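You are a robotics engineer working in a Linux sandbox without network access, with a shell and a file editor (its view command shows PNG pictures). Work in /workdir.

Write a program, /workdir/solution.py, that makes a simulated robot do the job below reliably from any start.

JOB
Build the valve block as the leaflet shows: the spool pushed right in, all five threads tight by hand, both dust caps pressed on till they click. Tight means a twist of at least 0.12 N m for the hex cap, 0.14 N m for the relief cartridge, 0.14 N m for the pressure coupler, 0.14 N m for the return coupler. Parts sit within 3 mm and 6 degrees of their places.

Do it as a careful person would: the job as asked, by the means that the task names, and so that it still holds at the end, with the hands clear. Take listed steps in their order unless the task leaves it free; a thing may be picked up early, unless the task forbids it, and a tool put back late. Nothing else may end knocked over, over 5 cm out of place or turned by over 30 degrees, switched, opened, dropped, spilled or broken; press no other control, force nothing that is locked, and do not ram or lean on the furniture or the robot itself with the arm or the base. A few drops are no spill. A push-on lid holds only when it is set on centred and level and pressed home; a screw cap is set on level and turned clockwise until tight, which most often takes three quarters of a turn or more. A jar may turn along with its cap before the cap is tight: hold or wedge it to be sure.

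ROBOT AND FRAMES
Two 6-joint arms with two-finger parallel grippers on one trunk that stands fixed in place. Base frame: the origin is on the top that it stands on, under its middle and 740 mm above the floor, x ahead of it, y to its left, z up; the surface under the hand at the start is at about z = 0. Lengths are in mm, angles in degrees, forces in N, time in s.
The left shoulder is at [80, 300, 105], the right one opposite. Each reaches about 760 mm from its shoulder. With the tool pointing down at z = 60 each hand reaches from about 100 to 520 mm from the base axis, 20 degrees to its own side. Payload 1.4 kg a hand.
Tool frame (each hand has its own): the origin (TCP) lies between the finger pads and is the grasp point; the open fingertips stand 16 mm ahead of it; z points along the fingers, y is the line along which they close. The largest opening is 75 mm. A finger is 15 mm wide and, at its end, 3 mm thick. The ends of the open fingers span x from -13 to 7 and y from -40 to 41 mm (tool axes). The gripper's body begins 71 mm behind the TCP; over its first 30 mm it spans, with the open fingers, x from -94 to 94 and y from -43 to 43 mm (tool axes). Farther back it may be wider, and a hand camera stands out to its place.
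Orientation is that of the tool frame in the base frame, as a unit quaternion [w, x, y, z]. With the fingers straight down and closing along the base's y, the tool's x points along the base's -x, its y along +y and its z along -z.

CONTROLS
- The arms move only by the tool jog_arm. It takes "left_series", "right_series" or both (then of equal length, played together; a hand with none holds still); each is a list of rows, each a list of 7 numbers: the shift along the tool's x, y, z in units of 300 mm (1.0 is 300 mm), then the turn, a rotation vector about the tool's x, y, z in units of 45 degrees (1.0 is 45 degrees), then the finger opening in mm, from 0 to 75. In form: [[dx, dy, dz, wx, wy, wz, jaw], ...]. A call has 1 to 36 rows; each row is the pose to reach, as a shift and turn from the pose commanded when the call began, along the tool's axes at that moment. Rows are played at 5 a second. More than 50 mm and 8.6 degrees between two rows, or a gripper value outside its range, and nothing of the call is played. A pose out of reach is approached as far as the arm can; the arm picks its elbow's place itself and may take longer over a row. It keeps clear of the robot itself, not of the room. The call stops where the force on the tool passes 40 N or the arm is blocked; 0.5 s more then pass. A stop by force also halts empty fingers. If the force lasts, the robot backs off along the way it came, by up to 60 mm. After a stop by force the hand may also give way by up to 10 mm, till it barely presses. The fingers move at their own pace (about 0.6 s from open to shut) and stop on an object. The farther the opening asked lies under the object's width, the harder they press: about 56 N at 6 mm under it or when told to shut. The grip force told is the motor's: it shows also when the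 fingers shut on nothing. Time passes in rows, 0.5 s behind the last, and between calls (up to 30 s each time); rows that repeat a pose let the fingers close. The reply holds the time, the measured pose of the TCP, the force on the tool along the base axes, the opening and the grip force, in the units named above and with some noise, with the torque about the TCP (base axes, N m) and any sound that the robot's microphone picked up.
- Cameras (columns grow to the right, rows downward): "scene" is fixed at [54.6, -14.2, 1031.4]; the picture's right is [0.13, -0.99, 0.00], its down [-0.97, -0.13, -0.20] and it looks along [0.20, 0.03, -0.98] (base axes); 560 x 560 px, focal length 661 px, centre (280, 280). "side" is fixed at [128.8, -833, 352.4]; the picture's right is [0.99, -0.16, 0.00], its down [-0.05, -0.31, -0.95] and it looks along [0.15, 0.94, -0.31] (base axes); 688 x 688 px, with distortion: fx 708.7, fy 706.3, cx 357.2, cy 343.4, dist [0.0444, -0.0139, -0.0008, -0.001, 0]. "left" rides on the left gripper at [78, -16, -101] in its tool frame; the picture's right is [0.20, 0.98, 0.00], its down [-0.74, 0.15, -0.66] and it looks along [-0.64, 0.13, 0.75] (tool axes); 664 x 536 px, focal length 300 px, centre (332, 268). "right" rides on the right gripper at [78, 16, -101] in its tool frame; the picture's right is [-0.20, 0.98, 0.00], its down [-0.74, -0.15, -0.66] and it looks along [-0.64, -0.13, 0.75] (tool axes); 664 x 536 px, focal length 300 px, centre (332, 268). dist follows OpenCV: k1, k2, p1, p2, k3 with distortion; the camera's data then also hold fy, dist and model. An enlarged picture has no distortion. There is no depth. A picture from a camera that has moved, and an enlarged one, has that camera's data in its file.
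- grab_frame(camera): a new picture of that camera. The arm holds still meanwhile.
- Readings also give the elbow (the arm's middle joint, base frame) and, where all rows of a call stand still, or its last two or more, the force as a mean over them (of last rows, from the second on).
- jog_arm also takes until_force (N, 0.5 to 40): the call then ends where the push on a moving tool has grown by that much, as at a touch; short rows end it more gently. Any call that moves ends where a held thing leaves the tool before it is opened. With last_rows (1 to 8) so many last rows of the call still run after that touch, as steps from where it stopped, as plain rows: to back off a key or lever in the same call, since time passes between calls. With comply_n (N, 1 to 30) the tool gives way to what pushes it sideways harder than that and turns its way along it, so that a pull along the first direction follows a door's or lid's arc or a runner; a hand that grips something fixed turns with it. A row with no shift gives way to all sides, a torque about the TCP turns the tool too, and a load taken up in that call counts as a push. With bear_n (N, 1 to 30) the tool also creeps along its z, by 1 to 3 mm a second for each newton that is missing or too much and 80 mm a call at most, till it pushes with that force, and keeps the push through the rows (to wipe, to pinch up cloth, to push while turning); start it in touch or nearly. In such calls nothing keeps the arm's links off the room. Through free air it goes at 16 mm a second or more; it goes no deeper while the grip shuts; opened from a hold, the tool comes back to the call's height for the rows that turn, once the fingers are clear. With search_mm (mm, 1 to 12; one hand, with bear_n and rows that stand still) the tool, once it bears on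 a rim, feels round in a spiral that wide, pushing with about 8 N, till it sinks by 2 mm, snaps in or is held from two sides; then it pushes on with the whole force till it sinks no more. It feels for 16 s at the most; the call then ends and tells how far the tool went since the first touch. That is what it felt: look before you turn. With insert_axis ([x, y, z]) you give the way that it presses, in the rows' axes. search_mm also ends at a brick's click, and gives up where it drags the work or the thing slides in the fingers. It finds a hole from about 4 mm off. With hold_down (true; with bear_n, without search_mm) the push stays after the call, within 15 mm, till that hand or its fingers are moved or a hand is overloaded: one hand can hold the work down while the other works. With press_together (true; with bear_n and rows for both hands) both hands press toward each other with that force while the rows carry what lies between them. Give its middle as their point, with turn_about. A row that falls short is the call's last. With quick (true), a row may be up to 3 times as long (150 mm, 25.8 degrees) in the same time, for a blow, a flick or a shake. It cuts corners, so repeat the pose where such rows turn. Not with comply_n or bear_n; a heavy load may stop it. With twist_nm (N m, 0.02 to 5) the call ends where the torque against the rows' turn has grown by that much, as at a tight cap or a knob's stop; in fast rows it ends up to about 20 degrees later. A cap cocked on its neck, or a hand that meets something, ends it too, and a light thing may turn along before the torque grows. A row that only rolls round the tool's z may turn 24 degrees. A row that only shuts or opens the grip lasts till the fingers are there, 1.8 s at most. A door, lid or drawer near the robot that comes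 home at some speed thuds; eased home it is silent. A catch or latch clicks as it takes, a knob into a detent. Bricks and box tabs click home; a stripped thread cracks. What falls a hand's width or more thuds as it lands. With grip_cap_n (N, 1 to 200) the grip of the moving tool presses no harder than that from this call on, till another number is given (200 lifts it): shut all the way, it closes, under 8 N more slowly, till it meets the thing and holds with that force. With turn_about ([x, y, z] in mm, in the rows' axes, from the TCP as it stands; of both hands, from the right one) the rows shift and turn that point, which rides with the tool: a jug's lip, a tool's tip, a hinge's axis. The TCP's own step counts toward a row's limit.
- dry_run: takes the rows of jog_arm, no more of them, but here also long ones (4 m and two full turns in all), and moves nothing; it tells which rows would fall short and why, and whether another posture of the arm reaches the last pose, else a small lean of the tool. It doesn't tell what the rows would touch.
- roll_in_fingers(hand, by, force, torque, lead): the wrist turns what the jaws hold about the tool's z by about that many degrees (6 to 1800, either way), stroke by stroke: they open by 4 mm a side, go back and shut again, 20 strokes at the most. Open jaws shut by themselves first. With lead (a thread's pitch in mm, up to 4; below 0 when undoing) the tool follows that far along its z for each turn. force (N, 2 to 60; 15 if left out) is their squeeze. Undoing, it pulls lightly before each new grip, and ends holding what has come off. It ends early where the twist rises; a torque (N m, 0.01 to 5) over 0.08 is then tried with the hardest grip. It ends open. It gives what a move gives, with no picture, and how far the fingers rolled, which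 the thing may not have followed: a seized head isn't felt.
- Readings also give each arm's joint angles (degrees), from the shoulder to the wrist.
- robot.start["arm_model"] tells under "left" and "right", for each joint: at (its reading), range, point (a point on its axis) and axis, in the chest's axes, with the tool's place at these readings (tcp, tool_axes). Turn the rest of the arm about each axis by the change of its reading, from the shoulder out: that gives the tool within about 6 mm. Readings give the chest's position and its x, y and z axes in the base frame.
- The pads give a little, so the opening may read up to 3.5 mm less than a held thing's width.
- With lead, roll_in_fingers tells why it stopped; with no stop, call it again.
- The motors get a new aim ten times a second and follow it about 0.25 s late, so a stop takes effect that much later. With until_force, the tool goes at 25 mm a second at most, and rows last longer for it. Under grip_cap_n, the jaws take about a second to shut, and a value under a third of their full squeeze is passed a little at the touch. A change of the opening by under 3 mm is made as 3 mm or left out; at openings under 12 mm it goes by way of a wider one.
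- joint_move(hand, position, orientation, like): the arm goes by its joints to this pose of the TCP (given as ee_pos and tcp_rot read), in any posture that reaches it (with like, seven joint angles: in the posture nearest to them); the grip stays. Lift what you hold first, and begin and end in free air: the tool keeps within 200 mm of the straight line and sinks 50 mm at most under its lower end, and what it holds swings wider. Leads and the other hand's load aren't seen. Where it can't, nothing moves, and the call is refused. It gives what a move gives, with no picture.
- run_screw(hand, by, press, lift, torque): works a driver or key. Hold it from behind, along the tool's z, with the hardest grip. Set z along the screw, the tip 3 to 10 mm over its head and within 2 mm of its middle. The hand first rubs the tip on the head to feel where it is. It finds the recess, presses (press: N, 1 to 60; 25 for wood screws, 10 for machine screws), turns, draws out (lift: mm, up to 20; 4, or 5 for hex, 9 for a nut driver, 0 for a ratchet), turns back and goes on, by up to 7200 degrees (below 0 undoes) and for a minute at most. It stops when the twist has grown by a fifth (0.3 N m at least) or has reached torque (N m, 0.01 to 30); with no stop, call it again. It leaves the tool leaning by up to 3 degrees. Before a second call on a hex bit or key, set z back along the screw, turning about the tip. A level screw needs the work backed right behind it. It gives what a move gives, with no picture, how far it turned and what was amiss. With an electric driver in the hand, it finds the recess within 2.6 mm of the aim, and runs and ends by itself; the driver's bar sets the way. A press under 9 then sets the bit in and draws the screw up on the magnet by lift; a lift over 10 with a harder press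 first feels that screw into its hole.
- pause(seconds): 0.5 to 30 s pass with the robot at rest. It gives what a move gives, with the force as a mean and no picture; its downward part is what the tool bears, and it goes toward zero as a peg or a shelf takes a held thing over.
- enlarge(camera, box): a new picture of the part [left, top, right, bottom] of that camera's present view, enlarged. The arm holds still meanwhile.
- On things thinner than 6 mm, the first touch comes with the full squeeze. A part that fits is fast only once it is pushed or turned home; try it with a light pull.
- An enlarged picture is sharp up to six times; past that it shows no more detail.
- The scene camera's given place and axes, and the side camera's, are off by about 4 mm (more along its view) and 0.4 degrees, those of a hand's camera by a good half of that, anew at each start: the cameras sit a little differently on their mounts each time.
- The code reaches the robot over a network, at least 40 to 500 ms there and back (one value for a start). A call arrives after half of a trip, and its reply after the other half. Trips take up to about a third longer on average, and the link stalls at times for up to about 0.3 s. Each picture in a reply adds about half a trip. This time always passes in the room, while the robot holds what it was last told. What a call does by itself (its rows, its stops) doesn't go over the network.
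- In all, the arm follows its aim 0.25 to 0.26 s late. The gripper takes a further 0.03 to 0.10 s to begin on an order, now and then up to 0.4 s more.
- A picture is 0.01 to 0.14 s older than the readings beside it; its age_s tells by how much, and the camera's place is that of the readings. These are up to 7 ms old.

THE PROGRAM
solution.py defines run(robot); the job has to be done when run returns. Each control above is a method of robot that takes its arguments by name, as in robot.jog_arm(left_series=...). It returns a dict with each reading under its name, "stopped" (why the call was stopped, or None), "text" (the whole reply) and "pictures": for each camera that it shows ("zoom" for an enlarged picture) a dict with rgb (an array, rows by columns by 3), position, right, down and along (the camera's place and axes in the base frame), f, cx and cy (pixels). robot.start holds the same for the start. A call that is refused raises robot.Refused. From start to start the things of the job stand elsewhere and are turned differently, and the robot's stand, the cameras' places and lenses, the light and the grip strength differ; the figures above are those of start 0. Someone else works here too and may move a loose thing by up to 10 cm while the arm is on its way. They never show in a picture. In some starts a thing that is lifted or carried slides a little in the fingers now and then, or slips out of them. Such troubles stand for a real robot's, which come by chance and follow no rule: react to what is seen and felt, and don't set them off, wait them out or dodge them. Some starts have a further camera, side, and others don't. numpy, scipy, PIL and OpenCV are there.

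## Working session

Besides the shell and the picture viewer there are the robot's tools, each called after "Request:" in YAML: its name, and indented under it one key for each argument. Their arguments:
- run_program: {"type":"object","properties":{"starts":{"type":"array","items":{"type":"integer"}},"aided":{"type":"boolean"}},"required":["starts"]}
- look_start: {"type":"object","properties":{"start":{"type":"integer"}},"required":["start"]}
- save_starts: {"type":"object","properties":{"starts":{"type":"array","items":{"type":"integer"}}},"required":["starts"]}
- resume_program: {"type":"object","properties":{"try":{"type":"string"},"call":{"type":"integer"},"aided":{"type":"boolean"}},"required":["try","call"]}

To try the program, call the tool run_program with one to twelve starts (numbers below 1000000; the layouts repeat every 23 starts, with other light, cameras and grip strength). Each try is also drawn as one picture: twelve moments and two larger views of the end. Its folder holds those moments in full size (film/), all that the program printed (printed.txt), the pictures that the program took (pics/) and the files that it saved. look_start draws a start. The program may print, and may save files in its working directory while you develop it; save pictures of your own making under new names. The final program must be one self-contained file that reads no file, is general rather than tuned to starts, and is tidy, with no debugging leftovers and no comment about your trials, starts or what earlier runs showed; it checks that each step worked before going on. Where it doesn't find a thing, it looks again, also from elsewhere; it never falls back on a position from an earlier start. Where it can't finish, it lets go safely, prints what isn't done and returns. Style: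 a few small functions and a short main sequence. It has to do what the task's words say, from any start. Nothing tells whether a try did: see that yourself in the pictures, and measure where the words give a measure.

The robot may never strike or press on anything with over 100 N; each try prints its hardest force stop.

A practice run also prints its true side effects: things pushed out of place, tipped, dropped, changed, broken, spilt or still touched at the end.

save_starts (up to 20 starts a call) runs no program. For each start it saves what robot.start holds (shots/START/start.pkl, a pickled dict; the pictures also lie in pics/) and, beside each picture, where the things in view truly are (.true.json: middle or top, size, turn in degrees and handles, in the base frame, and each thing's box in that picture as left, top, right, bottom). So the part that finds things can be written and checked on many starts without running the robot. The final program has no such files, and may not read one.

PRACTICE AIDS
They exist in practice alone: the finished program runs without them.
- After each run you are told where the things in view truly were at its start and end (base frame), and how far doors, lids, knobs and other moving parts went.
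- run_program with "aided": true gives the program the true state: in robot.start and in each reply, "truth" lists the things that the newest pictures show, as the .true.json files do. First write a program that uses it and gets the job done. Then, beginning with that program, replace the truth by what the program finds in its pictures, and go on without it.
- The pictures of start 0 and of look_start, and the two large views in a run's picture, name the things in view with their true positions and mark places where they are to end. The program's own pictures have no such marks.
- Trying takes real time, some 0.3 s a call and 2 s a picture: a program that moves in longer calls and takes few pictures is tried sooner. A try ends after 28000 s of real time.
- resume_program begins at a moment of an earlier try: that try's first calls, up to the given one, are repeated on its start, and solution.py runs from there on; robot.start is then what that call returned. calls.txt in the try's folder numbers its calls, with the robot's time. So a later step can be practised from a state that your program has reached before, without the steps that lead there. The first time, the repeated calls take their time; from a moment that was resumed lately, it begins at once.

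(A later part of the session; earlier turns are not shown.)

View /workdir/runs/028_start208/film.png

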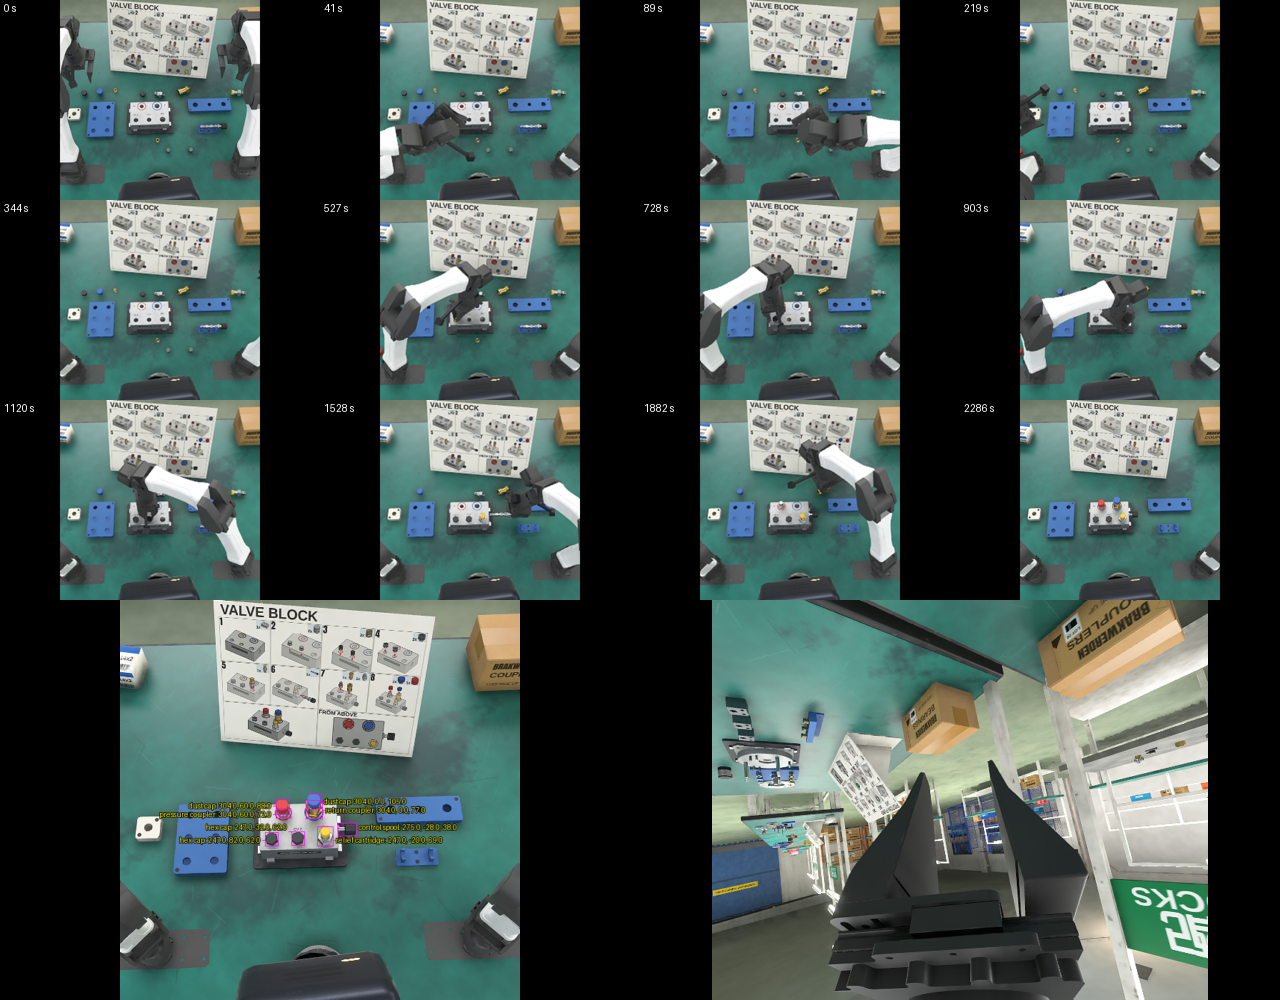

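```bash
cd /workdir; tmp/L 028_start208 200 | sed -n '/== spool/,/== pressure/p' | grep -v "settle\|lower\|feed" | head -70; sed -n 100,112p src/e_shapes.py
```

```text
2692/284 == spool at the side bore
2700/286 rivals [('spoo', 89, 0.77, 1.04), ('blue', 90, 0.22, 0.62), ('blue', 91, 0.22, 0.53)]
2700/286 #149 spool 1.04
2701/287 direct right 26.312662082894686
2701/287 move right 26 True pitch 55.0
2701/287 play 23.999157516286445 24.0 [8.5 8.5 8.4 8.5]
2707/287 #150 pre 0.73
2707/287 pre 0.73 [0. 2.1 1.1]
2712/287 grip 23.0 23.999157516286445
2717/288 #151 hand 0.62
2717/288 in hand 0.62 [-0.4 0.1 0.1] 0.6 23.0
2723/288 #152 block 0.46
2723/288 register 0.46 [-0.3 -0.3 0.2]
2725/288 #153 hand 0.57
2725/288 in hand 0.57 [0.2 0.1 -0.3] 0.1 23.0
2725/288 set_in -8.8 0.6
2785/289 #154 block 0.55
2785/289 register 0.55 [-0. 0.7 0.2]
2787/289 #155 hand 0.63
2787/289 in hand 0.63 [-0.5 -0. -0.1] 0.7 23.0
2787/289 set_in 72.0 0.7
2800/290 #156 block 0.69
2800/290 register 0.69 [0.1 0.6 -0.3]
2805/293 #157 port 0.65
2805/293 look_in [0.65, 0.61, 0.16, 0.19, 0.13, 0.15, 0.17] [70.3 0.3 0.4] 
2805/293 == pressure coupler at P
                  (14, 9, STEEL, ROUND, 0, 0), (10, 9.5, YELLOW, ROUND, 0, 1.5))
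PRESSURE = Shape("pressure coupler", (90,), 31.5, 0.36, (10, 6.4, STEEL, ROUND, 1, 0), (12, 12, STEEL, HEX, 1, 1),
                 (7, 11, STEEL, ROUND, 0, 1), (6, 8, STEEL, ROUND, 0, 0), (2.5, 8, BLACK, ROUND, 0, 0),
                 (6.5, 8, STEEL, ROUND, 0, 1.5))
RETURN = Shape("return coupler", (90,), 40, 0.6, (10, 8.4, BRASS, ROUND, 1, 0), (12, 13.5, BRASS, HEX, 1.2, 0.6),
               (17, 12, BRASS, ROUND, 0, 0), (15, 14.4, BRASS, ROUND, 0.6, 0.6), (0.01, 9, BRASS, ROUND, 0, 0))
SPOOL = Shape("spool", (90,), 87, 0.5, (14, 7, STEEL, ROUND, 1, 0),
              *[(6, 4.7, STEEL, ROUND, 0, 0), (12, 7, STEEL, ROUND, 0, 0)] * 2,
              (6, 4.7, STEEL, ROUND, 0, 0), (14, 7, STEEL, ROUND, 0, 0), (4, 10, STEEL, ROUND, 0, 0.5),
              (10, 5, STEEL, ROUND, 0, 0), (22, 12, BLACK, ROUND, 2, 2))
RED_CAP = Shape("red dust cap", (0, 90, 180), 7, 0.55, (0.01, 8.5, RED, ROUND, 0, 0), (18, 11.9, RED, ROUND, 0, 1))
BLUE_CAP = Shape("blue dust cap", (0, 61, 90, 180), 12, 0.44, (10, 7.5, BLUE, ROUND, 1, 0), (12, 12.9, BLUE, ROUND, 0, 1))
KIT = 2 * [POPPET, SPRING, HEX_CAP] + [CARTRIDGE, SPOOL, PRESSURE, RETURN, RED_CAP, BLUE_CAP]
```

```bash
cd /workdir; for n in 200 201 202 203 204 205 206 207 208 209 210 211; do echo "=== $n $(tail -1 runs/028_start$n/log.txt) takes $(grep -c '  grip ' runs/028_start$n/log.txt) surveys $(grep -c 'survey' runs/028_start$n/log.txt) dry $(grep -c '!! dry' runs/028_start$n/log.txt)"; grep '!!' runs/028_start$n/log.txt | grep -v '!! dry\|!! lag' | tr -s ' ' | cut -c1-170; done
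```

```text
=== 200 3908/317 end takes 13 surveys 13 dry 0
2064/224 !! short left [-52.6 -15.7 128.1 67.6 1. 56.4] [-51.7 -15.1 127.7 66.6 1. 50.9] None
2072/224 !! short left [-53.5 -17.2 129.2 68.1 1.3 64.6] [-52.6 -16.5 128.5 66.9 1.5 57.9] None
2078/224 !! short left [-54.2 -18.5 130.1 68.5 0.7 72. ] [-53.3 -18.2 129.5 67.2 2.2 66.5] None
=== 201 3595/320 end takes 13 surveys 8 dry 0
1643/208 !! short left [-49.4 15. 97.4 70. -0.3 9.9] [-48.5 15.7 97.2 70.1 -0.4 4.8] None
1652/208 !! short left [-50.6 14.6 98.1 70. 0. 18.2] [-49.6 15.1 97.8 69.7 -0.3 12.5] None
1658/208 !! short left [-51.7 14. 98.8 69.7 0.1 26. ] [-50.7 14.5 98.4 69.3 -0.2 20.5] None
1981/220 !! short right [54.8 27.3 79.9 71.1 0.6 67.2] [55.4 27.9 79.1 70.9 0.6 61.3] None
1989/220 !! short right [54.5 25.7 82.2 70.3 0.6 75.9] [55.3 26. 81.8 69.6 1.2 69.4] None
1996/220 !! short right [54.3 24.3 84.3 69.7 0.3 84. ] [55.1 24.7 83.8 69.3 0.9 78.6] None
=== 202 3915/406 end takes 15 surveys 11 dry 0
2125/245 !! short right [ 30.3 1.9 113.2 66.6 -2.6 14. ] [ 31.4 2.3 112.8 66.6 -2.7 7.9] None
2132/245 !! short right [ 29. 1.5 113.6 67.2 -2.1 21.1] [ 30.2 1.8 113.2 66.2 -2.4 14.4] None
2139/245 !! short right [ 27.9 1. 114.2 67.1 -2. 27.6] [ 28.9 1.4 113.7 66.5 -2.5 22.2] None
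=== 203 3777/394 end takes 15 surveys 11 dry 0
1083/159 !! setback the poppet isn't where it was
2089/244 !! short right [67.8 39.9 59.1 79.3 -2.2 17.6] [68.7 40.7 58.8 79.5 -1.9 12.4] None
2096/244 !! short right [67. 39.1 60.4 78.8 -2.1 26.2] [67.8 39.8 60.2 78.6 -2. 20.5] None
2103/244 !! short right [66.2 38.2 62. 78.1 -1.6 34.5] [67.1 39.1 61.4 78. -1.5 29. ] None
2209/272 !! setback the right arm finds no free way
=== 204 3945/411 end takes 15 surveys 16 dry 4
1830/234 !! short left [-46.6 -10.5 123.3 63.8 -1.2 72.8] [-45.8 -9.9 122.7 62.6 -0.6 66.7] None
1837/234 !! short left [-47. -11.9 124.5 64.1 -1.2 81.1] [-45.9 -11.4 123.9 63. -0.4 75.2] None
1844/234 !! short left [-47.3 -13.4 125.6 64.4 -1.3 89.4] [-46.6 -13. 125.3 63.2 -1.3 84.4] None
2164/246 !! short left [-54.8 -3.8 117.1 63. -1.1 74.4] [-54. -3.2 116.5 61.8 -0.5 67.7] None
2171/246 !! short left [-55.1 -5.1 118.4 63.1 -1.2 82.2] [-54.2 -4.6 117.8 61.8 -0.4 75.9] None
2178/246 !! short left [-55.3 -6.5 119.7 63.2 -1.2 90.4] [-54.5 -6.2 119.4 61.9 -0.9 85.8] None
3670/386 !! no approach left [ 6.6 3. 139.2 65.9 2.9 -5.4]
=== 205 4759/556 end takes 17 surveys 36 dry 7
1988/255 !! short left [-68.4 14.7 96.9 68.5 -0.8 47.8] [-67.3 15.3 96.3 68.3 -0.7 42.1] None
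1996/255 !! short left [-69.2 13.7 98.2 68.2 -0.6 55.8] [-68.1 14.3 97.6 67.8 -0.7 48.5] None
2003/255 !! short left [-69.8 12.8 99.4 68. -0.3 62.4] [-68.5 13.3 98.8 67.7 -0.5 56.3] None
2327/267 !! short right [60.5 17.5 93.7 67.6 -1.8 21.5] [61.6 18. 93.3 67.3 -1.9 14.8] None
2334/267 !! short right [59.6 17. 94.5 67.4 -1.6 28.4] [60.8 17.4 94. 66.9 -1.8 21.1] None
2342/267 !! short right [58.8 16.3 95.3 67.2 -1.9 34.7] [59.8 16.8 94.8 66.7 -1.8 28.5] None
4387/518 !! no approach left [-134. 2.5 137.8 65.5 -19.6 38.9]
4402/525 !! no approach left [-126.7 -12.7 142.6 61.7 -12.5 49.3]
4413/528 !! setback the red dust cap isn't where it was
4606/545 !! short left [ 52. 6.4 136.5 69.7 5. -8.9] [ 51.6 4.1 135.5 72.6 5.5 -8.6] row 4 (row 4: the arm would meet the robot's body; short by 9.0 mm and 0.0 degrees)
4607/545 !! setback the left arm was stopped: it fell short
4622/548 !! no approach left [ 59.6 1.5 139.2 68.8 8.2 -12.9]
=== 206 3833/369 end takes 14 surveys 13 dry 0
1742/215 !! short left [-51.2 -2.2 116.8 65.9 1. 70.8] [-50.5 -1.3 116.1 64.9 1.6 64.8] None
1750/215 !! short left [-51.5 -3.6 118.2 66. 1. 79.4] [-50.8 -3.1 117.8 64.4 1.7 72.1] None
1758/215 !! short left [-51.6 -4.9 119.4 66.1 1. 86.9] [-51. -4.4 118.9 64.8 2.4 80.5] None
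2111/227 !! short left [-56.8 7.1 107.2 65.5 1.8 61.1] [-55.9 7.6 106.5 65.1 1.7 54.9] None
2118/227 !! short left [-57.3 5.8 108.7 65.3 1.1 69.1] [-56.3 6.1 108.2 64.6 1.9 62.6] None
2125/227 !! short left [-57.6 4.5 110.1 65.2 1.1 76.9] [-56.7 4.7 109.8 64.6 1.5 71.5] None
=== 207 4380/448 end takes 15 surveys 28 dry 0
1225/183 !! short right [ 77.1 25.1 91.2 22.9 -21.5 113.5] [ 76.5 24.6 91.5 23.3 -20.8 112.3] row 27 (row 27: the arm would meet the other arm; short by 5.0 mm and 1.0 de
2295/356 !! short left [-49.5 16.1 96.1 70.8 -0.8 11. ] [-48.5 16.9 95.9 71.2 -1. 6. ] None
2304/356 !! short left [-50.7 15.7 96.9 70.7 -0.8 19.4] [-49.7 16.4 96.5 70.6 -1.1 13.9] None
2313/356 !! short left [-51.8 15.1 97.6 70.6 -0.8 27.4] [-50.8 15.8 97.1 70.3 -1. 21.9] None
2708/366 !! short right [ 61.4 35.1 69.1 77.1 -1.3 -17.9] [ 62.3 35.1 69.6 77. -1.7 -22.9] None
2718/366 !! short right [60.4 35.7 68.2 77.5 -1.3 -9.2] [ 61.6 35.7 68.6 77.1 -1.5 -15.5] None
2726/366 !! short right [59.6 35.9 67.8 77.6 -2. -2. ] [60.5 36.1 67.8 77. -2. -7.3] None
=== 208 3756/340 end takes 12 surveys 15 dry 0
1266/198 !! setback the poppet isn't where it was
1849/247 !! short left [-57.8 6.6 107.3 64.6 0.1 63. ] [-57. 7.1 106.8 64.1 0.4 56.1] None
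1855/247 !! short left [-58.2 5.4 108.6 64.4 0.3 70.5] [-57.5 5.7 108.2 63.7 0.9 63.3] None
1862/247 !! short left [-58.5 4.2 110. 64.3 0.1 77.8] [-57.6 4.5 109.6 63.6 0.9 71.6] None
2201/260 !! short right [60.2 33.4 69.8 73.2 2.5 20.2] [61.1 33.8 69.4 73. 2.2 13.9] None
2208/260 !! short right [59.4 32.7 70.9 72.9 2.1 27.8] [60.4 33.2 70.4 72.7 2.2 20.2] None
2215/260 !! short right [58.7 32. 72. 72.4 1.7 34.1] [59.6 32.5 71.5 72.2 2. 27.1] None
=== 209 3589/317 end takes 13 surveys 8 dry 0
1764/228 !! short left [-42.2 7.2 107.2 67.7 1.7 12. ] [-40.8 7.6 106.8 67.9 1.4 5.2] None
1773/228 !! short left [-43.2 6.9 107.5 68.1 1.8 18.4] [-41.9 7.3 107.1 67.7 1.2 11.3] None
1780/228 !! short left [-44.2 6.5 108. 67.9 1.8 24.6] [-43. 6.8 107.6 67.8 1.4 18.9] None
=== 210 4067/359 end takes 15 surveys 8 dry 0
1903/248 !! short left [-58.5 6.5 107.6 64.2 0.5 65.4] [-57.5 6.9 107. 63.6 0.4 58.4] None
1911/248 !! short left [-58.9 5.3 109. 64. -0.2 72.7] [-57.9 5.7 108.4 63.4 0.6 66. ] None
1918/248 !! short left [-59.1 4.1 110.4 63.9 -0.2 80.4] [-58.2 4.5 109.7 63.5 0.4 74.6] None
2226/260 !! short left [-61.9 17.3 94.1 66.8 0.3 49.8] [-61. 18. 93.4 66.6 0.4 43.2] None
2234/260 !! short left [-62.5 16.2 95.6 66.4 -0.2 57.3] [-61.6 16.6 95.1 65.7 0.9 50.7] None
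2242/260 !! short left [-63. 15. 97.1 66.1 -0.2 64.9] [-62.1 15.4 96.7 65.5 0.8 59.4] None
=== 211 3658/324 end takes 13 surveys 10 dry 0
1726/208 !! short left [-56.7 -2. 116.5 66.6 -1.2 30.6] [-55.5 -1.6 116.1 65.8 -1.7 24.8] None
1734/208 !! short left [-57.9 -2.8 117.2 66.7 -1.2 38. ] [-56.6 -2.7 117. 65.4 -1.4 31.7] None
1742/208 !! short left [-59. -3.7 118. 66.7 -1.8 44.9] [-57.8 -3.4 117.8 65.7 -1.6 39.6] None
2067/223 !! short left [-66.1 3.4 111. 65.8 -1.2 56.4] [-65. 3.7 110.4 65.5 -1.3 50.3] None
2074/223 !! short left [-66.8 2.2 112.3 65.8 -1.9 64.1] [-65.8 2.6 111.6 65.4 -1.4 57.9] None
2081/223 !! short left [-67.4 0.9 113.6 65.8 -1.9 71.9] [-66.4 1.4 113. 65.6 -1.7 67. ] None
2748/280 !! short left [-71.4 64.5 25.6 51.4 14.8 22.6] [-71.5 65.6 21.2 53.8 14.8 22.4] None
```

```bash
cd /workdir; tmp/L 028_start208 200 | grep "==\|stroke\|tighten\|short\|stop:\|look_in" | sed -n '/== hex cap at CV1/,$p' | cut -c1-170 | head -150
```

```text
1551/236 == hex cap at CV1
1636/244 look_in [0.8, 0.82] [0.9 0.8 0.3] 
1637/245 strokes left 49 0.0 180
1663/246 stroke 179 1.6 21.3 21.1 False [-0.9 -1.3 -0.4]
1684/246 stroke 180 2.4 21.4 21.4 False [-1.4 -1.4 0.8]
1708/247 stroke 180 3.1 21.4 21.4 False [-1.3 -1.7 1.1]
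1734/247 stroke 179 3.9 21.4 21.4 False [-1.6 -1.5 1.4]
1756/247 stroke 180 4.6 21.1 21.1 False [-1.7 -1.5 1.1]
1779/247 stroke 179 5.4 21.4 21.4 False [-1. -1.8 1.6]
1803/247 stroke 180 6.1 21.1 21.1 False [-1.8 -1.6 1.3]
1826/247 stop: stopped in row 25 (left hand): the torque grew by the amount asked; the commanded pose is now the measured one
1827/247 stroke 163 6.8 21.4 21.4 True [-1.9 -1.1 1.6]
1841/247 tighten 102.6 116.0 False 21.0 [0.07, 0.15, 0.25]
1849/247 !! short left [-57.8 6.6 107.3 64.6 0.1 63.] [-57. 7.1 106.8 64.1 0.4 56.1] None
1849/247 tighten 116.0 123.9 False 21.3 [0.13, 0.25, 1.12]
1855/247 !! short left [-58.2 5.4 108.6 64.4 0.3 70.5] [-57.5 5.7 108.2 63.7 0.9 63.3] None
1855/247 tighten 123.9 131.6 False 22.6 [-0.02, 0.09, 1.12]
1862/247 !! short left [-58.5 4.2 110. 64.3 0.1 77.8] [-57.6 4.5 109.6 63.6 0.9 71.6] None
1862/247 tighten 131.6 140.1 False 23.5 [-0.08, 0.11, 0.95]
1871/247 stop: stopped in row 2 (left hand): the torque grew by the amount asked; the commanded pose is now the measured one
1872/247 stroke 1 6.8 21.4 21.3 True [-2. -0.3 0.7]
1876/247 stop: stopped in row 3 (left hand): the torque grew by the amount asked; the commanded pose is now the measured one
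1877/247 tighten 0.7 0.7 True 20.8 [-0.08, 0.03, 0.01]
1879/247 stop: stopped in row 4 (left hand): the torque grew by the amount asked; the commanded pose is now the measured one
1880/247 tighten 0.7 0.7 True 20.8 [-0.07, 0.03, 0.01]
1882/247 stop: stopped in row 4 (left hand): the torque grew by the amount asked; the commanded pose is now the measured one
1883/247 tighten 0.7 0.7 True 20.8 [-0.08, -0.02, 0.01]
1886/247 stop: stopped in row 4 (left hand): the torque grew by the amount asked; the commanded pose is now the measured one
1887/247 tighten 0.7 0.7 True 20.8 [-0.08, 0.0, 0.01]
1896/249 look_in [0.81, 0.8] [7.1 0.5 0.4] 
1896/249 == hex cap at CV2
2014/258 look_in [0.81, 0.82] [1. 0.6 0.4] 
2014/259 strokes right 42 0.0 180
2041/259 stroke 180 1.7 21.4 21.4 False [0.6 -0.6 3.5]
2060/259 stroke 180 2.5 21.4 21.4 False [-1.6 0. 1.]
2081/259 stroke 180 3.2 21.4 21.4 False [-0.9 -0.2 1.8]
2100/259 stroke 180 4.0 21.4 21.4 False [-0.9 -0. 1.2]
2119/259 stroke 180 4.7 21.4 21.4 False [-1.2 0.1 1.4]
2138/259 stroke 180 5.5 21.4 21.4 False [-1.3 -0.2 2.2]
2158/259 stroke 180 6.2 21.4 21.4 False [-1.2 -0.3 1.8]
2176/259 stop: stopped in row 23 (right hand): the torque grew by the amount asked; the commanded pose is now the measured one
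2177/259 stroke 161 6.9 21.4 21.4 True [-0.4 0.4 2.5]
2193/260 tighten 100.8 114.2 False 20.8 [-0.1, 0.09, 0.23]
2201/260 !! short right [60.2 33.4 69.8 73.2 2.5 20.2] [61.1 33.8 69.4 73. 2.2 13.9] None
2201/260 tighten 114.2 122.5 False 21.0 [0.08, 0.05, 1.03]
2208/260 !! short right [59.4 32.7 70.9 72.9 2.1 27.8] [60.4 33.2 70.4 72.7 2.2 20.2] None
2208/260 tighten 122.5 129.4 False 22.1 [0.11, 0.05, 1.23]
2215/260 !! short right [58.7 32. 72. 72.4 1.7 34.1] [59.6 32.5 71.5 72.2 2. 27.1] None
2215/260 tighten 129.4 137.2 False 23.0 [0.03, -0.06, 1.04]
2224/260 stop: stopped in row 2 (right hand): the torque grew by the amount asked; the commanded pose is now the measured one
2225/260 stroke 1 6.9 21.4 21.4 True [-1. 0.2 3.]
2229/260 stop: stopped in row 4 (right hand): the torque grew by the amount asked; the commanded pose is now the measured one
2230/260 tighten 1.1 1.2 True 21.0 [0.18, -0.12, 0.0]
2233/260 stop: stopped in row 5 (right hand): the torque grew by the amount asked; the commanded pose is now the measured one
2234/260 tighten 1.2 1.3 True 21.0 [0.17, -0.09, 0.04]
2238/260 stop: stopped in row 5 (right hand): the torque grew by the amount asked; the commanded pose is now the measured one
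2239/260 tighten 1.3 1.3 True 21.0 [0.22, -0.12, 0.05]
2241/260 stop: stopped in row 3 (right hand): the torque grew by the amount asked; the commanded pose is now the measured one
2242/260 tighten 1.3 1.4 True 21.0 [0.28, -0.14, 0.03]
2260/262 look_in [0.84, 0.82] [7.1 0.6 0.4] 
2260/262 == relief cartridge at RV
2350/273 look_in [0.84, 0.84, 0.37] [14. 0.6 0.4] 
2350/274 strokes right 32 0.0 180
2386/279 stroke 180 14.7 18.4 18.2 False [1.2 -0.7 0.9]
2413/279 stroke 180 15.5 18.4 18.2 False [0.1 -0.4 0.9]
2440/279 stroke 180 16.2 18.4 18.2 False [0.4 -0.4 1.]
2466/279 stroke 180 17.0 18.4 18.6 False [0.3 -0.6 1.5]
2495/279 stroke 180 17.7 18.4 18.6 False [-0.8 -0.5 1.5]
2523/279 stroke 180 18.5 18.4 18.4 False [-0.1 -0.4 1.7]
2550/279 stroke 180 19.2 18.2 18.2 False [0.5 -0.4 0.8]
2573/279 stop: stopped in row 24 (right hand): the torque grew by the amount asked; the commanded pose is now the measured one
2574/279 stroke 157 19.9 18.2 18.2 True [0.9 0.4 1.4]
2589/279 tighten -0.1 13.3 False 17.9 [0.11, -0.04, 0.25]
2598/279 tighten 13.3 25.1 False 17.8 [0.12, -0.14, 0.55]
2604/279 tighten 25.1 38.3 False 17.8 [0.09, -0.06, 0.31]
2613/279 tighten 38.3 50.0 False 17.9 [0.07, -0.11, 0.54]
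2621/279 stop: stopped in row 2 (right hand): the torque grew by the amount asked; the commanded pose is now the measured one
2622/279 stroke 1 19.9 18.4 18.6 True [-1.5 0.4 2.]
2634/279 tighten 0.8 14.6 False 17.9 [0.08, 0.02, 0.18]
2639/279 tighten 14.6 27.2 False 17.9 [0.09, 0.03, 0.39]
2645/279 tighten 27.2 40.5 False 18.1 [0.15, -0.15, 0.36]
2650/279 tighten 40.5 53.2 False 17.9 [0.04, 0.04, 0.37]
2658/279 stop: stopped in row 2 (right hand): the torque grew by the amount asked; the commanded pose is now the measured one
2659/279 stroke 1 19.9 18.4 18.6 True [0.2 0.5 1.9]
2663/279 stop: stopped in row 3 (right hand): the torque grew by the amount asked; the commanded pose is now the measured one
2664/279 tighten 1.1 1.2 True 17.9 [-0.03, -0.1, -0.03]
2667/279 stop: stopped in row 4 (right hand): the torque grew by the amount asked; the commanded pose is now the measured one
2668/279 tighten 1.2 1.5 True 17.8 [0.05, -0.04, 0.02]
2670/279 stop: stopped in row 3 (right hand): the torque grew by the amount asked; the commanded pose is now the measured one
2671/279 tighten 1.5 1.5 True 17.8 [-0.01, 0.0, 0.02]
2675/279 stop: stopped in row 5 (right hand): the torque grew by the amount asked; the commanded pose is now the measured one
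2676/279 tighten 1.5 2.1 True 17.9 [0.03, -0.06, 0.0]
2692/284 look_in [0.83, 0.79, 0.22] [19.8 1. 0.7] 
2692/284 == spool at the side bore
2805/293 look_in [0.65, 0.61, 0.16, 0.19, 0.13, 0.15, 0.17] [70.3 0.3 0.4] 
2805/293 == pressure coupler at P
2899/303 look_in [0.72, 0.73] [2.8 0.4 0.7] 
2899/303 strokes left 34 0.0 180
2925/304 stroke 180 3.6 15.2 15.2 False [-0.7 0.2 1.1]
2947/304 stroke 180 4.3 15.2 15.2 False [-3.7 0.1 1.7]
2973/304 stroke 180 5.1 15.2 15.2 False [-4. 0.1 2.2]
3000/304 stroke 180 5.8 15.2 15.2 False [-3.1 0.2 1.5]
3023/304 stroke 180 6.6 15.2 15.2 False [-3.4 -0.2 2.5]
3050/304 stroke 180 7.3 15.2 15.2 False [-3.6 0.1 1.3]
3074/304 stroke 180 8.1 15.2 15.2 False [-4. -0. 1.9]
3096/304 stop: stopped in row 25 (left hand): the torque grew by the amount asked; the commanded pose is now the measured one
3097/304 stroke 163 8.7 15.2 15.2 True [-2.8 -0.1 2.3]
3112/304 tighten -0.2 13.0 False 14.7 [-0.08, -0.12, 0.28]
3119/305 tighten 13.0 25.5 False 14.7 [-0.06, -0.1, 0.45]
3127/305 tighten 25.5 38.0 False 14.7 [-0.04, -0.01, 0.35]
3135/305 tighten 38.0 50.2 False 14.7 [-0.09, -0.02, 0.46]
3142/305 stop: stopped in row 3 (left hand): the torque grew by the amount asked; the commanded pose is now the measured one
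3143/305 stroke 2 8.7 15.2 15.2 True [-2.3 -0.7 2.]
3147/305 stop: stopped in row 3 (left hand): the torque grew by the amount asked; the commanded pose is now the measured one
3148/305 tighten 2.1 2.4 True 14.7 [-0.1, -0.11, 0.0]
3151/305 stop: stopped in row 5 (left hand): the torque grew by the amount asked; the commanded pose is now the measured one
3152/305 tighten 2.4 3.5 True 14.7 [-0.14, -0.06, -0.03]
3155/305 stop: stopped in row 4 (left hand): the torque grew by the amount asked; the commanded pose is now the measured one
3156/305 tighten 3.5 3.6 True 14.7 [-0.03, -0.02, 0.0]
3158/305 stop: stopped in row 4 (left hand): the torque grew by the amount asked; the commanded pose is now the measured one
3160/305 tighten 3.6 3.7 True 14.7 [-0.06, -0.02, 0.0]
3170/307 look_in [0.69, 0.66] [9.3 0.2 0.5] 
3170/307 == return coupler at T
3270/320 look_in [0.75, 0.76] [2.6 0.8 0.3] 
3272/321 strokes right 69 15.0 180
3301/322 stroke 180 3.4 28.6 28.6 False [-0.4 -0.7 1.2]
3324/322 stroke 180 4.1 28.6 28.6 False [-0.9 -0.5 0.5]
3348/322 stroke 180 4.9 28.6 28.6 False [-1.4 -0.9 0.8]
3373/322 stroke 180 5.6 28.6 28.6 False [-1. -0.5 -0.1]
3400/322 stroke 180 6.4 28.6 28.6 False [-0.8 -0.8 -0.]
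3427/322 stroke 180 7.1 28.6 28.6 False [-0.8 -0.6 -0.3]
3454/322 stroke 180 7.9 28.6 28.6 False [-0.8 -1. 0.6]
3476/322 stop: stopped in row 25 (right hand): the torque grew by the amount asked; the commanded pose is now the measured one
3478/322 stroke 164 8.6 28.6 28.6 True [-1.4 -0.9 0.2]
3493/322 tighten -0.0 13.6 False 28.3 [0.2, -0.14, 0.21]
3502/322 tighten 13.6 26.1 False 28.2 [-0.17, 0.34, 0.43]
3510/322 tighten 26.1 37.9 False 28.2 [-0.1, 0.19, 0.53]
3518/322 tighten 37.9 50.0 False 28.3 [0.01, 0.08, 0.52]
3525/322 stop: stopped in row 2 (right hand): the torque grew by the amount asked; the commanded pose is now the measured one
3526/322 stroke 0 8.6 28.6 28.6 True [-0.6 0.7 -0.1]
3529/322 stop: stopped in row 3 (right hand): the torque grew by the amount asked; the commanded pose is now the measured one
3530/322 tighten 0.5 0.7 True 28.2 [-0.03, 0.03, 0.02]
3532/322 stop: stopped in row 3 (right hand): the torque grew by the amount asked; the commanded pose is now the measured one
3533/322 tighten 0.7 0.9 True 28.2 [-0.15, 0.12, 0.03]
3535/322 stop: stopped in row 3 (right hand): the torque grew by the amount asked; the commanded pose is now the measured one
3536/322 tighten 0.9 0.9 True 28.2 [-0.05, 0.03, 0.02]
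3538/323 stop: stopped in row 3 (right hand): the torque grew by the amount asked; the commanded pose is now the measured one
3539/323 tighten 0.9 1.0 True 28.2 [-0.1, 0.02, -0.02]
3551/326 look_in [0.73, 0.72] [8.6 0.7 0.4] 
3551/326 == red dust cap at P
```

```bash
cd /workdir; tmp/L 028_start203 200 | sed -n '/== relief/,/== spool/p' | grep -v "settle\|lower\|feed\|stroke\|tighten\|stop:" | head -60; echo; tmp/L 028_start211 200 | grep -B12 -A12 '!! short left \[-71.4'
```

```text
2149/247 == relief cartridge at RV
2158/250 rivals [('reli', 90, 0.78, 1.33), ('pres', 90, 0.27, 0.43), ('spoo', 89, 0.25, 0.33)]
2158/250 #133 relief cartridge 1.33
2159/251 direct right 79.98658429749656
2166/257 move right 42 False pitch 80.0
2166/257 play 18.999729533967187 18.0 [7.4 7.4 7.4 7.4]
2189/261 #134 pre 0.80
2189/261 pre 0.8 [1.9 -1.6 -0.7]
2194/261 grip 18.3 18.999729533967187
2198/262 #135 hand 0.76
2198/262 in hand 0.76 [-1.1 0.8 1.9] 2.2 18.3
2209/272 !! setback the right arm finds no free way
2242/277 #136 hand 0.76
2242/277 in hand 0.76 [-0.1 -0.1 0.2] 0.3 18.3
2259/280 rivals [('reli', 89, 0.73, 1.17), ('pres', 88, 0.21, 0.31), ('pres', 92, 0.14, 0.21)]
2259/280 #137 relief cartridge 1.17
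2260/281 direct right 29.200134963456385
2260/281 move right 29 True pitch 55.0
2260/281 play 18.999543312754568 18.0 [6. 6. 6. 6.]
2267/282 #138 pre 0.84
2267/282 pre 0.84 [0.7 -0.7 -0.9]
2271/282 grip 18.0 18.999543312754568
2276/283 #139 hand 0.90
2276/283 in hand 0.9 [0.2 -0. 0.7] 0.7 18.0
2288/284 #140 block 0.85
2288/284 register 0.85 [0.2 0.5 0.7]
2290/285 #141 hand 0.86
2290/285 in hand 0.86 [0.2 0.1 -0.2] 0.3 18.0
2290/285 set_in -5.2 0.5
2324/285 #142 block 0.86
2324/285 register 0.86 [1.3 -0.1 0.2]
2326/286 #143 hand 0.90
2326/286 in hand 0.9 [-0.3 -0.1 0.1] 0.6 18.0
2326/286 set_in 13.8 0.3
2338/287 #144 block 0.86
2338/287 register 0.86 [-0.1 -0.1 -0.6]
2342/289 #145 port 0.87
2342/289 look_in [0.87, 0.87, 0.48] [14.6 0.4 0.4] 
2356/290 #146 block 0.80
2356/290 register 0.8 [0.6 0.6 -0.3]
2599/292 #147 block 0.83
2599/292 register 0.83 [0.7 -0.4 0.1]
2603/294 #148 port 0.91
2603/294 look_in [0.91, 0.87, 0.31] [20.2 0.4 0.7] 
2603/294 == spool at the side bore

2699/274 settle [2.4 2.1 1.8 2.6 2. 0.2]
2700/274 grip 20.8 21.99999739952412
2705/275 #146 hand 0.64
2705/275 in hand 0.64 [0.4 0.4 0.5] 1.6 20.8
2716/276 #147 hand 0.65
2716/276 in hand 0.65 [0.1 -0.1 -0.1] 0.4 20.8
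2731/279 rivals [('pres', 90, 0.4, 0.75), ('pres', 90, 0.31, 0.45), ('pres', 91, 0.13, 0.18)]
2731/279 #148 pressure coupler 0.75
2731/279 direct left 29.91235363156965
2731/279 move left 30 True pitch 50.0
2731/279 play 15.999754419677638 16.0 [4.5 4.5 4.5 4.5]
2747/280 !! lag [-71.4 64.5 25.6 51.4 14.8 22.6] [-71.4 65.7 20. 54.1 14.9 22.5] [0. 0. 0. 0. 0. 0.]
2748/280 !! short left [-71.4 64.5 25.6 51.4 14.8 22.6] [-71.5 65.6 21.2 53.8 14.8 22.4] None
2751/281 #149 pre 0.69
2751/281 pre 0.69 [0.5 1.7 -5.3]
2762/281 settle [4.4 4.6 2. 2.5 2.3 3.1 1.1 1.7]
2764/281 grip 14.9 15.999754419677638
2768/281 #150 hand 0.76
2768/282 in hand 0.76 [-0.2 -1. 0.1] 0.5 14.9
2781/282 #151 block 0.86
2781/282 register 0.86 [0.4 -0.1 0.4]
2783/283 #152 hand 0.74
2783/283 in hand 0.74 [0.1 -0.1 -0.2] 0.2 14.9
2783/283 set_in -6.8 1.9
2786/283 settle [1.4 0.3]
```

```bash
cd /workdir; for n in 205 207; do echo "=== $n"; tmp/L 028_start$n 160 | grep "survey\|==\|  part \|!! setback\|rivals" | awk '/rivals/{r++; next} {if(r) print "   (" r " looks)"; r=0; print}' | head -120; done
```

```text
=== 205
   (14 looks)
438/62 survey [246.8 -26.2 60.] 36 219 0
   (7 looks)
585/86 survey [246.3 63.8 8.] 20 183 6
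616/90 survey [201.3 63.6 8.] 6 163 7
   (5 looks)
711/105 survey [202.4 -116.4 0.] 14 157 7
   (5 looks)
787/117 survey [292.7 -160.9 0.] 16 143 7
   (1 looks)
853/128 survey [112.1 -72. -0.] 13 127 7
   (1 looks)
895/135 survey [112.7 -162. 0.] 5 114 8
908/136 survey [203.2 -251.4 0.] 5 109 8
   (1 looks)
947/142 survey [335.7 154.4 -0.] 15 104 8
   (1 looks)
977/147 survey [66. 107.7 -0.] 11 89 9
   (2 looks)
1011/153 survey [155.1 243.3 -0.] 8 78 10
   (1 looks)
1041/157 survey [199.9 288.6 -0.] 10 70 11
1052/159 survey [426.5 20. 0.] 2 60 11
1072/161 survey [113.5 -297. 0.] 6 58 11
1089/163 survey [65.4 197.7 -0.] 5 52 11
   (1 looks)
1124/169 survey [293.8 -340.9 18.] 11 47 11
1139/171 survey [159.1 -386.7 0.] 8 36 11
1154/173 survey [109.6 333. -0.] 4 28 11
1192/182 survey [23.2 -252.6 0.] 6 24 11
1209/186 survey [-22.9 -72.8 -0.] 4 18 11
   (1 looks)
1235/190 survey [-23.7 62.2 -0.] 3 14 11
1248/191 survey [334.3 379.4 -0.] 6 11 11
1289/200 survey [23.8 -342.5 0.] 2 5 11
1323/207 survey [469.9 290.2 -0.] 2 3 11
1338/208 survey [159.9 -521.7 0.] 1 1 11
1338/208 == poppet at CV1
   (1 looks)
1435/216 == poppet at CV2
   (1 looks)
1519/226 == spring at CV1
   (1 looks)
1600/235 == spring at CV2
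   (1 looks)
1693/245 == hex cap at CV1
   (1 looks)
2043/258 == hex cap at CV2
   (1 looks)
2396/269 == relief cartridge at RV
   (2 looks)
2897/312 == spool at the side bore
   (3 looks)
2933/326 survey [228.8 -8.4 60.] 30 223 4
   (3 looks)
2959/337 survey [229.4 -98.4 8.] 17 193 4
   (2 looks)
2979/345 survey [139.1 -53.9 -0.] 10 176 4
   (1 looks)
2990/350 survey [138.6 36.1 -0.] 9 166 4
3008/352 survey [318.5 37.2 0.] 10 157 4
   (1 looks)
3025/356 survey [319.7 -142.8 0.] 9 147 4
3032/357 survey [364.1 -52.5 0.] 1 138 4
   (3 looks)
3063/368 survey [227.4 216.6 9.] 23 137 4
   (1 looks)
3074/370 survey [272.4 216.9 9.] 9 114 4
   (2 looks)
3098/378 survey [140.2 -233.9 0.] 14 105 4
   (2 looks)
3261/399 == pressure coupler at P
   (3 looks)
3960/486 == return coupler at T
   (1 looks)
4358/511 == red dust cap at P
   (1 looks)
4413/528 !! setback the red dust cap isn't where it was
   (3 looks)
4433/532 survey [36.2 181.9 -0.] 18 231 1
   (1 looks)
4571/540 == blue dust cap at T
   (1 looks)
4607/545 !! setback the left arm was stopped: it fell short
=== 207
   (12 looks)
427/61 survey [273.4 46.5 60.] 39 230 0
   (7 looks)
562/82 survey [228.7 -88.6 0.] 21 191 5
   (4 looks)
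671/99 survey [273.2 181.5 9.] 19 170 7
   (1 looks)
692/101 survey [228.2 181.4 9.] 5 151 10
   (5 looks)
811/120 survey [318.8 -133.4 18.] 21 146 10
   (1 looks)
859/128 survey [183.7 -88.7 0.] 13 125 11
871/129 survey [408.5 1.7 0.] 3 112 11
   (1 looks)
936/139 survey [363.1 226.7 -0.] 19 109 11
   (2 looks)
973/146 survey [138.3 136.2 -0.] 9 90 11
993/148 survey [227.9 316.4 -0.] 12 81 11
1016/152 survey [229.1 -268.6 0.] 13 69 11
   (2 looks)
1067/162 survey [364.1 -268.3 0.] 13 56 11
1082/164 survey [184.1 -268.7 0.] 3 43 11
1100/166 survey [317.8 361.6 -0.] 8 40 11
1124/170 survey [93.1 226.1 -0.] 6 32 11
1142/171 survey [453.9 -178.2 0.] 2 26 11
1160/172 survey [362.8 361.7 -0.] 2 24 11
   (3 looks)
1205/182 survey [48.4 46. -0.] 6 22 11
1217/183 survey [229.3 -403.6 0.] 3 16 11
1233/184 survey [92.8 361.1 -0.] 2 13 11
1250/185 survey [497.9 316.9 -0.] 2 11 11
   (1 looks)
1263/187 survey [92.7 406.1 -0.] 1 9 11
1279/188 survey [47.8 361. -0.] 2 8 11
1284/188 survey [3. 270.9 -0.] 1 6 11
1294/189 survey [364.4 -448.3 0.] 1 5 11
   (1 looks)
1312/192 survey [-41.4 -44.2 -0.] 2 4 11
1326/193 survey [407.5 496.7 -0.] 1 2 11
1332/193 survey [227.4 541.4 -0.] 1 1 11
1332/193 == poppet at CV1
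   (1 looks)
1442/206 == poppet at CV2
   (1 looks)
1532/215 == spring at CV1
   (1 looks)
1639/224 == spring at CV2
   (4 looks)
1996/346 == hex cap at CV1
   (1 looks)
2354/358 == hex cap at CV2
   (1 looks)
2764/368 == relief cartridge at RV
   (1 looks)
3167/389 == spool at the side bore
   (1 looks)
3296/399 == pressure coupler at P
   (1 looks)
3692/417 == return coupler at T
   (1 looks)
4144/435 == red dust cap at P
   (1 looks)
4246/440 == blue dust cap at T
```

```bash
cd /workdir; tmp/L 028_start205 160 | grep -i "spoo\|  part" | grep -v "rivals \[('[^s]" | head -50; echo; tmp/L 028_start207 160 | sed -n '/== spring at CV2/,/== hex/p' | grep -v "settle\|lower\|feed\|stroke\|tighten\|stop:" | head -80; tmp/L 028_start207 160 | grep "  part"
```

```text
753/111 rivals [('spoo', 90, 0.29, 0.73), ('spoo', 90, 0.28, 0.73), ('blue', 92, 0.24, 0.34)]
753/111 #35 spool 0.73
2897/312 == spool at the side bore
3098/378 rivals [('spoo', 90, 0.42, 0.8), ('spoo', 90, 0.41, 0.79), ('blue', 96, 0.31, 0.56)]
3098/378 #178 spool 0.80
3106/381 rivals [('spoo', 89, 0.44, 0.84), ('spoo', 89, 0.44, 0.83), ('blue', 90, 0.23, 0.54)]
3106/381 #179 spool 0.84
3150/391 rivals [('spoo', 86, 0.48, 0.88), ('spoo', 87, 0.4, 0.69), ('spoo', 91, 0.13, 0.19)]
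3150/391 #183 spool 0.88

1639/224 == spring at CV2
1648/227 rivals [('spri', 89, 0.38, 0.76), ('spri', 89, 0.38, 0.76), ('spri', 89, 0.36, 0.71)]
1648/227 #105 spring 0.76
1649/228 direct right 3101.544067273355
1705/281 any grasp left 1594.8000796974006 113.68897868258594 3044.1368437178276
1711/287 any grasp right 1594.8000796974006 113.68897868258594 40.36710557409717
1712/288 move right 134 False pitch 89.0
1712/288 play 13.59992133155191 13.6 [1.1 1.1 1.1 1.2]
1758/296 #106 pre 0.69
1758/296 pre 0.69 [1. 1.9 0.1]
1761/296 grip 12.9 13.59992133155191
1766/296 #107 hand 0.72
1766/296 in hand 0.72 [-2.1 -0.6 -2.1] 4.3 12.9
1788/302 #108 hand 0.72
1788/302 in hand 0.72 [-0.2 0. 0.4] 1.3 12.9
1804/304 rivals [('spri', 90, 0.38, 0.68), ('spri', 89, 0.38, 0.7), ('spri', 90, 0.36, 0.65)]
1804/304 #109 spring 0.68
1805/305 direct right 3153.0421662858794
1820/320 move right 94 False pitch 90.0
1820/320 play 13.599999996369817 13.6 [1.9 1.9 1.9 1.9]
1836/320 #110 pre 0.61
1836/320 pre 0.61 [1.2 1.2 0.4]
1839/320 grip 12.5 13.599999996369817
1844/321 #111 hand 0.66
1844/321 in hand 0.66 [-0. -0.1 0.8] 2.7 12.5
1855/321 #112 hand 0.65
1855/321 in hand 0.65 [-0.2 -0.2 0.3] 0.6 12.5
1871/325 rivals [('spri', 90, 0.33, 0.71), ('spri', 90, 0.31, 0.69), ('spri', 92, 0.3, 0.6)]
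1871/325 #113 spring 0.71
1872/326 direct right 3138.1993461544853
1884/337 move right 95 False pitch 90.0
1884/337 play 13.599995022239096 13.6 [2.2 2.2 2.2 2.2]
1899/338 #114 pre 0.60
1899/338 pre 0.6 [1.5 -0.5 -0.4]
1905/338 grip 12.5 13.599995022239096
1909/338 #115 hand 0.65
1909/338 in hand 0.65 [-1.4 0.3 -0.2] 3.1 12.5
1916/339 #116 hand 0.68
1916/339 in hand 0.68 [-0.2 0.1 0.2] 1.5 12.5
1931/341 rivals [('spri', 90, 0.34, 0.68), ('spri', 89, 0.33, 0.65), ('spri', 88, 0.32, 0.73)]
1931/341 #117 spring 0.68
1931/342 direct right 64.7097399687064
1931/342 move right 65 True pitch 45.0
1931/342 play 13.599999991311746 13.6 [1.9 1.9 1.9 1.9]
1938/342 #118 pre 0.78
1938/342 pre 0.78 [-0.1 0.6 1.5]
1942/342 grip 12.5 13.599999991311746
1946/343 #119 hand 0.78
1946/343 in hand 0.78 [-0.1 0.7 1.3] 3.4 12.5
1958/343 #120 block 0.84
1958/343 register 0.84 [0. -0.7 0.8]
1960/343 #121 hand 0.78
1960/343 in hand 0.78 [0.1 -0.2 0.1] 0.3 12.5
1960/343 set_in -7.2 1.5
1975/343 #122 block 0.79
1975/343 register 0.79 [0.1 0. -0.2]
1977/344 #123 hand 0.76
1977/344 in hand 0.76 [0.5 0.3 0.8] 0.5 12.5
1977/344 set_in 6.1 0.8
1988/345 #124 block 0.91
1988/345 register 0.91 [0. -0.4 0.3]
1990/346 #125 port 0.30
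1990/346 look_in [0.3, 0.16] [10.6 1. 0.7] 
1995/346 #126 block 0.69
1995/346 register 0.69 [-0.3 -0.7 -0.4]
1996/346 #127 down 1.00
1996/346 inside 1.0 
1996/346 == hex cap at CV1
```

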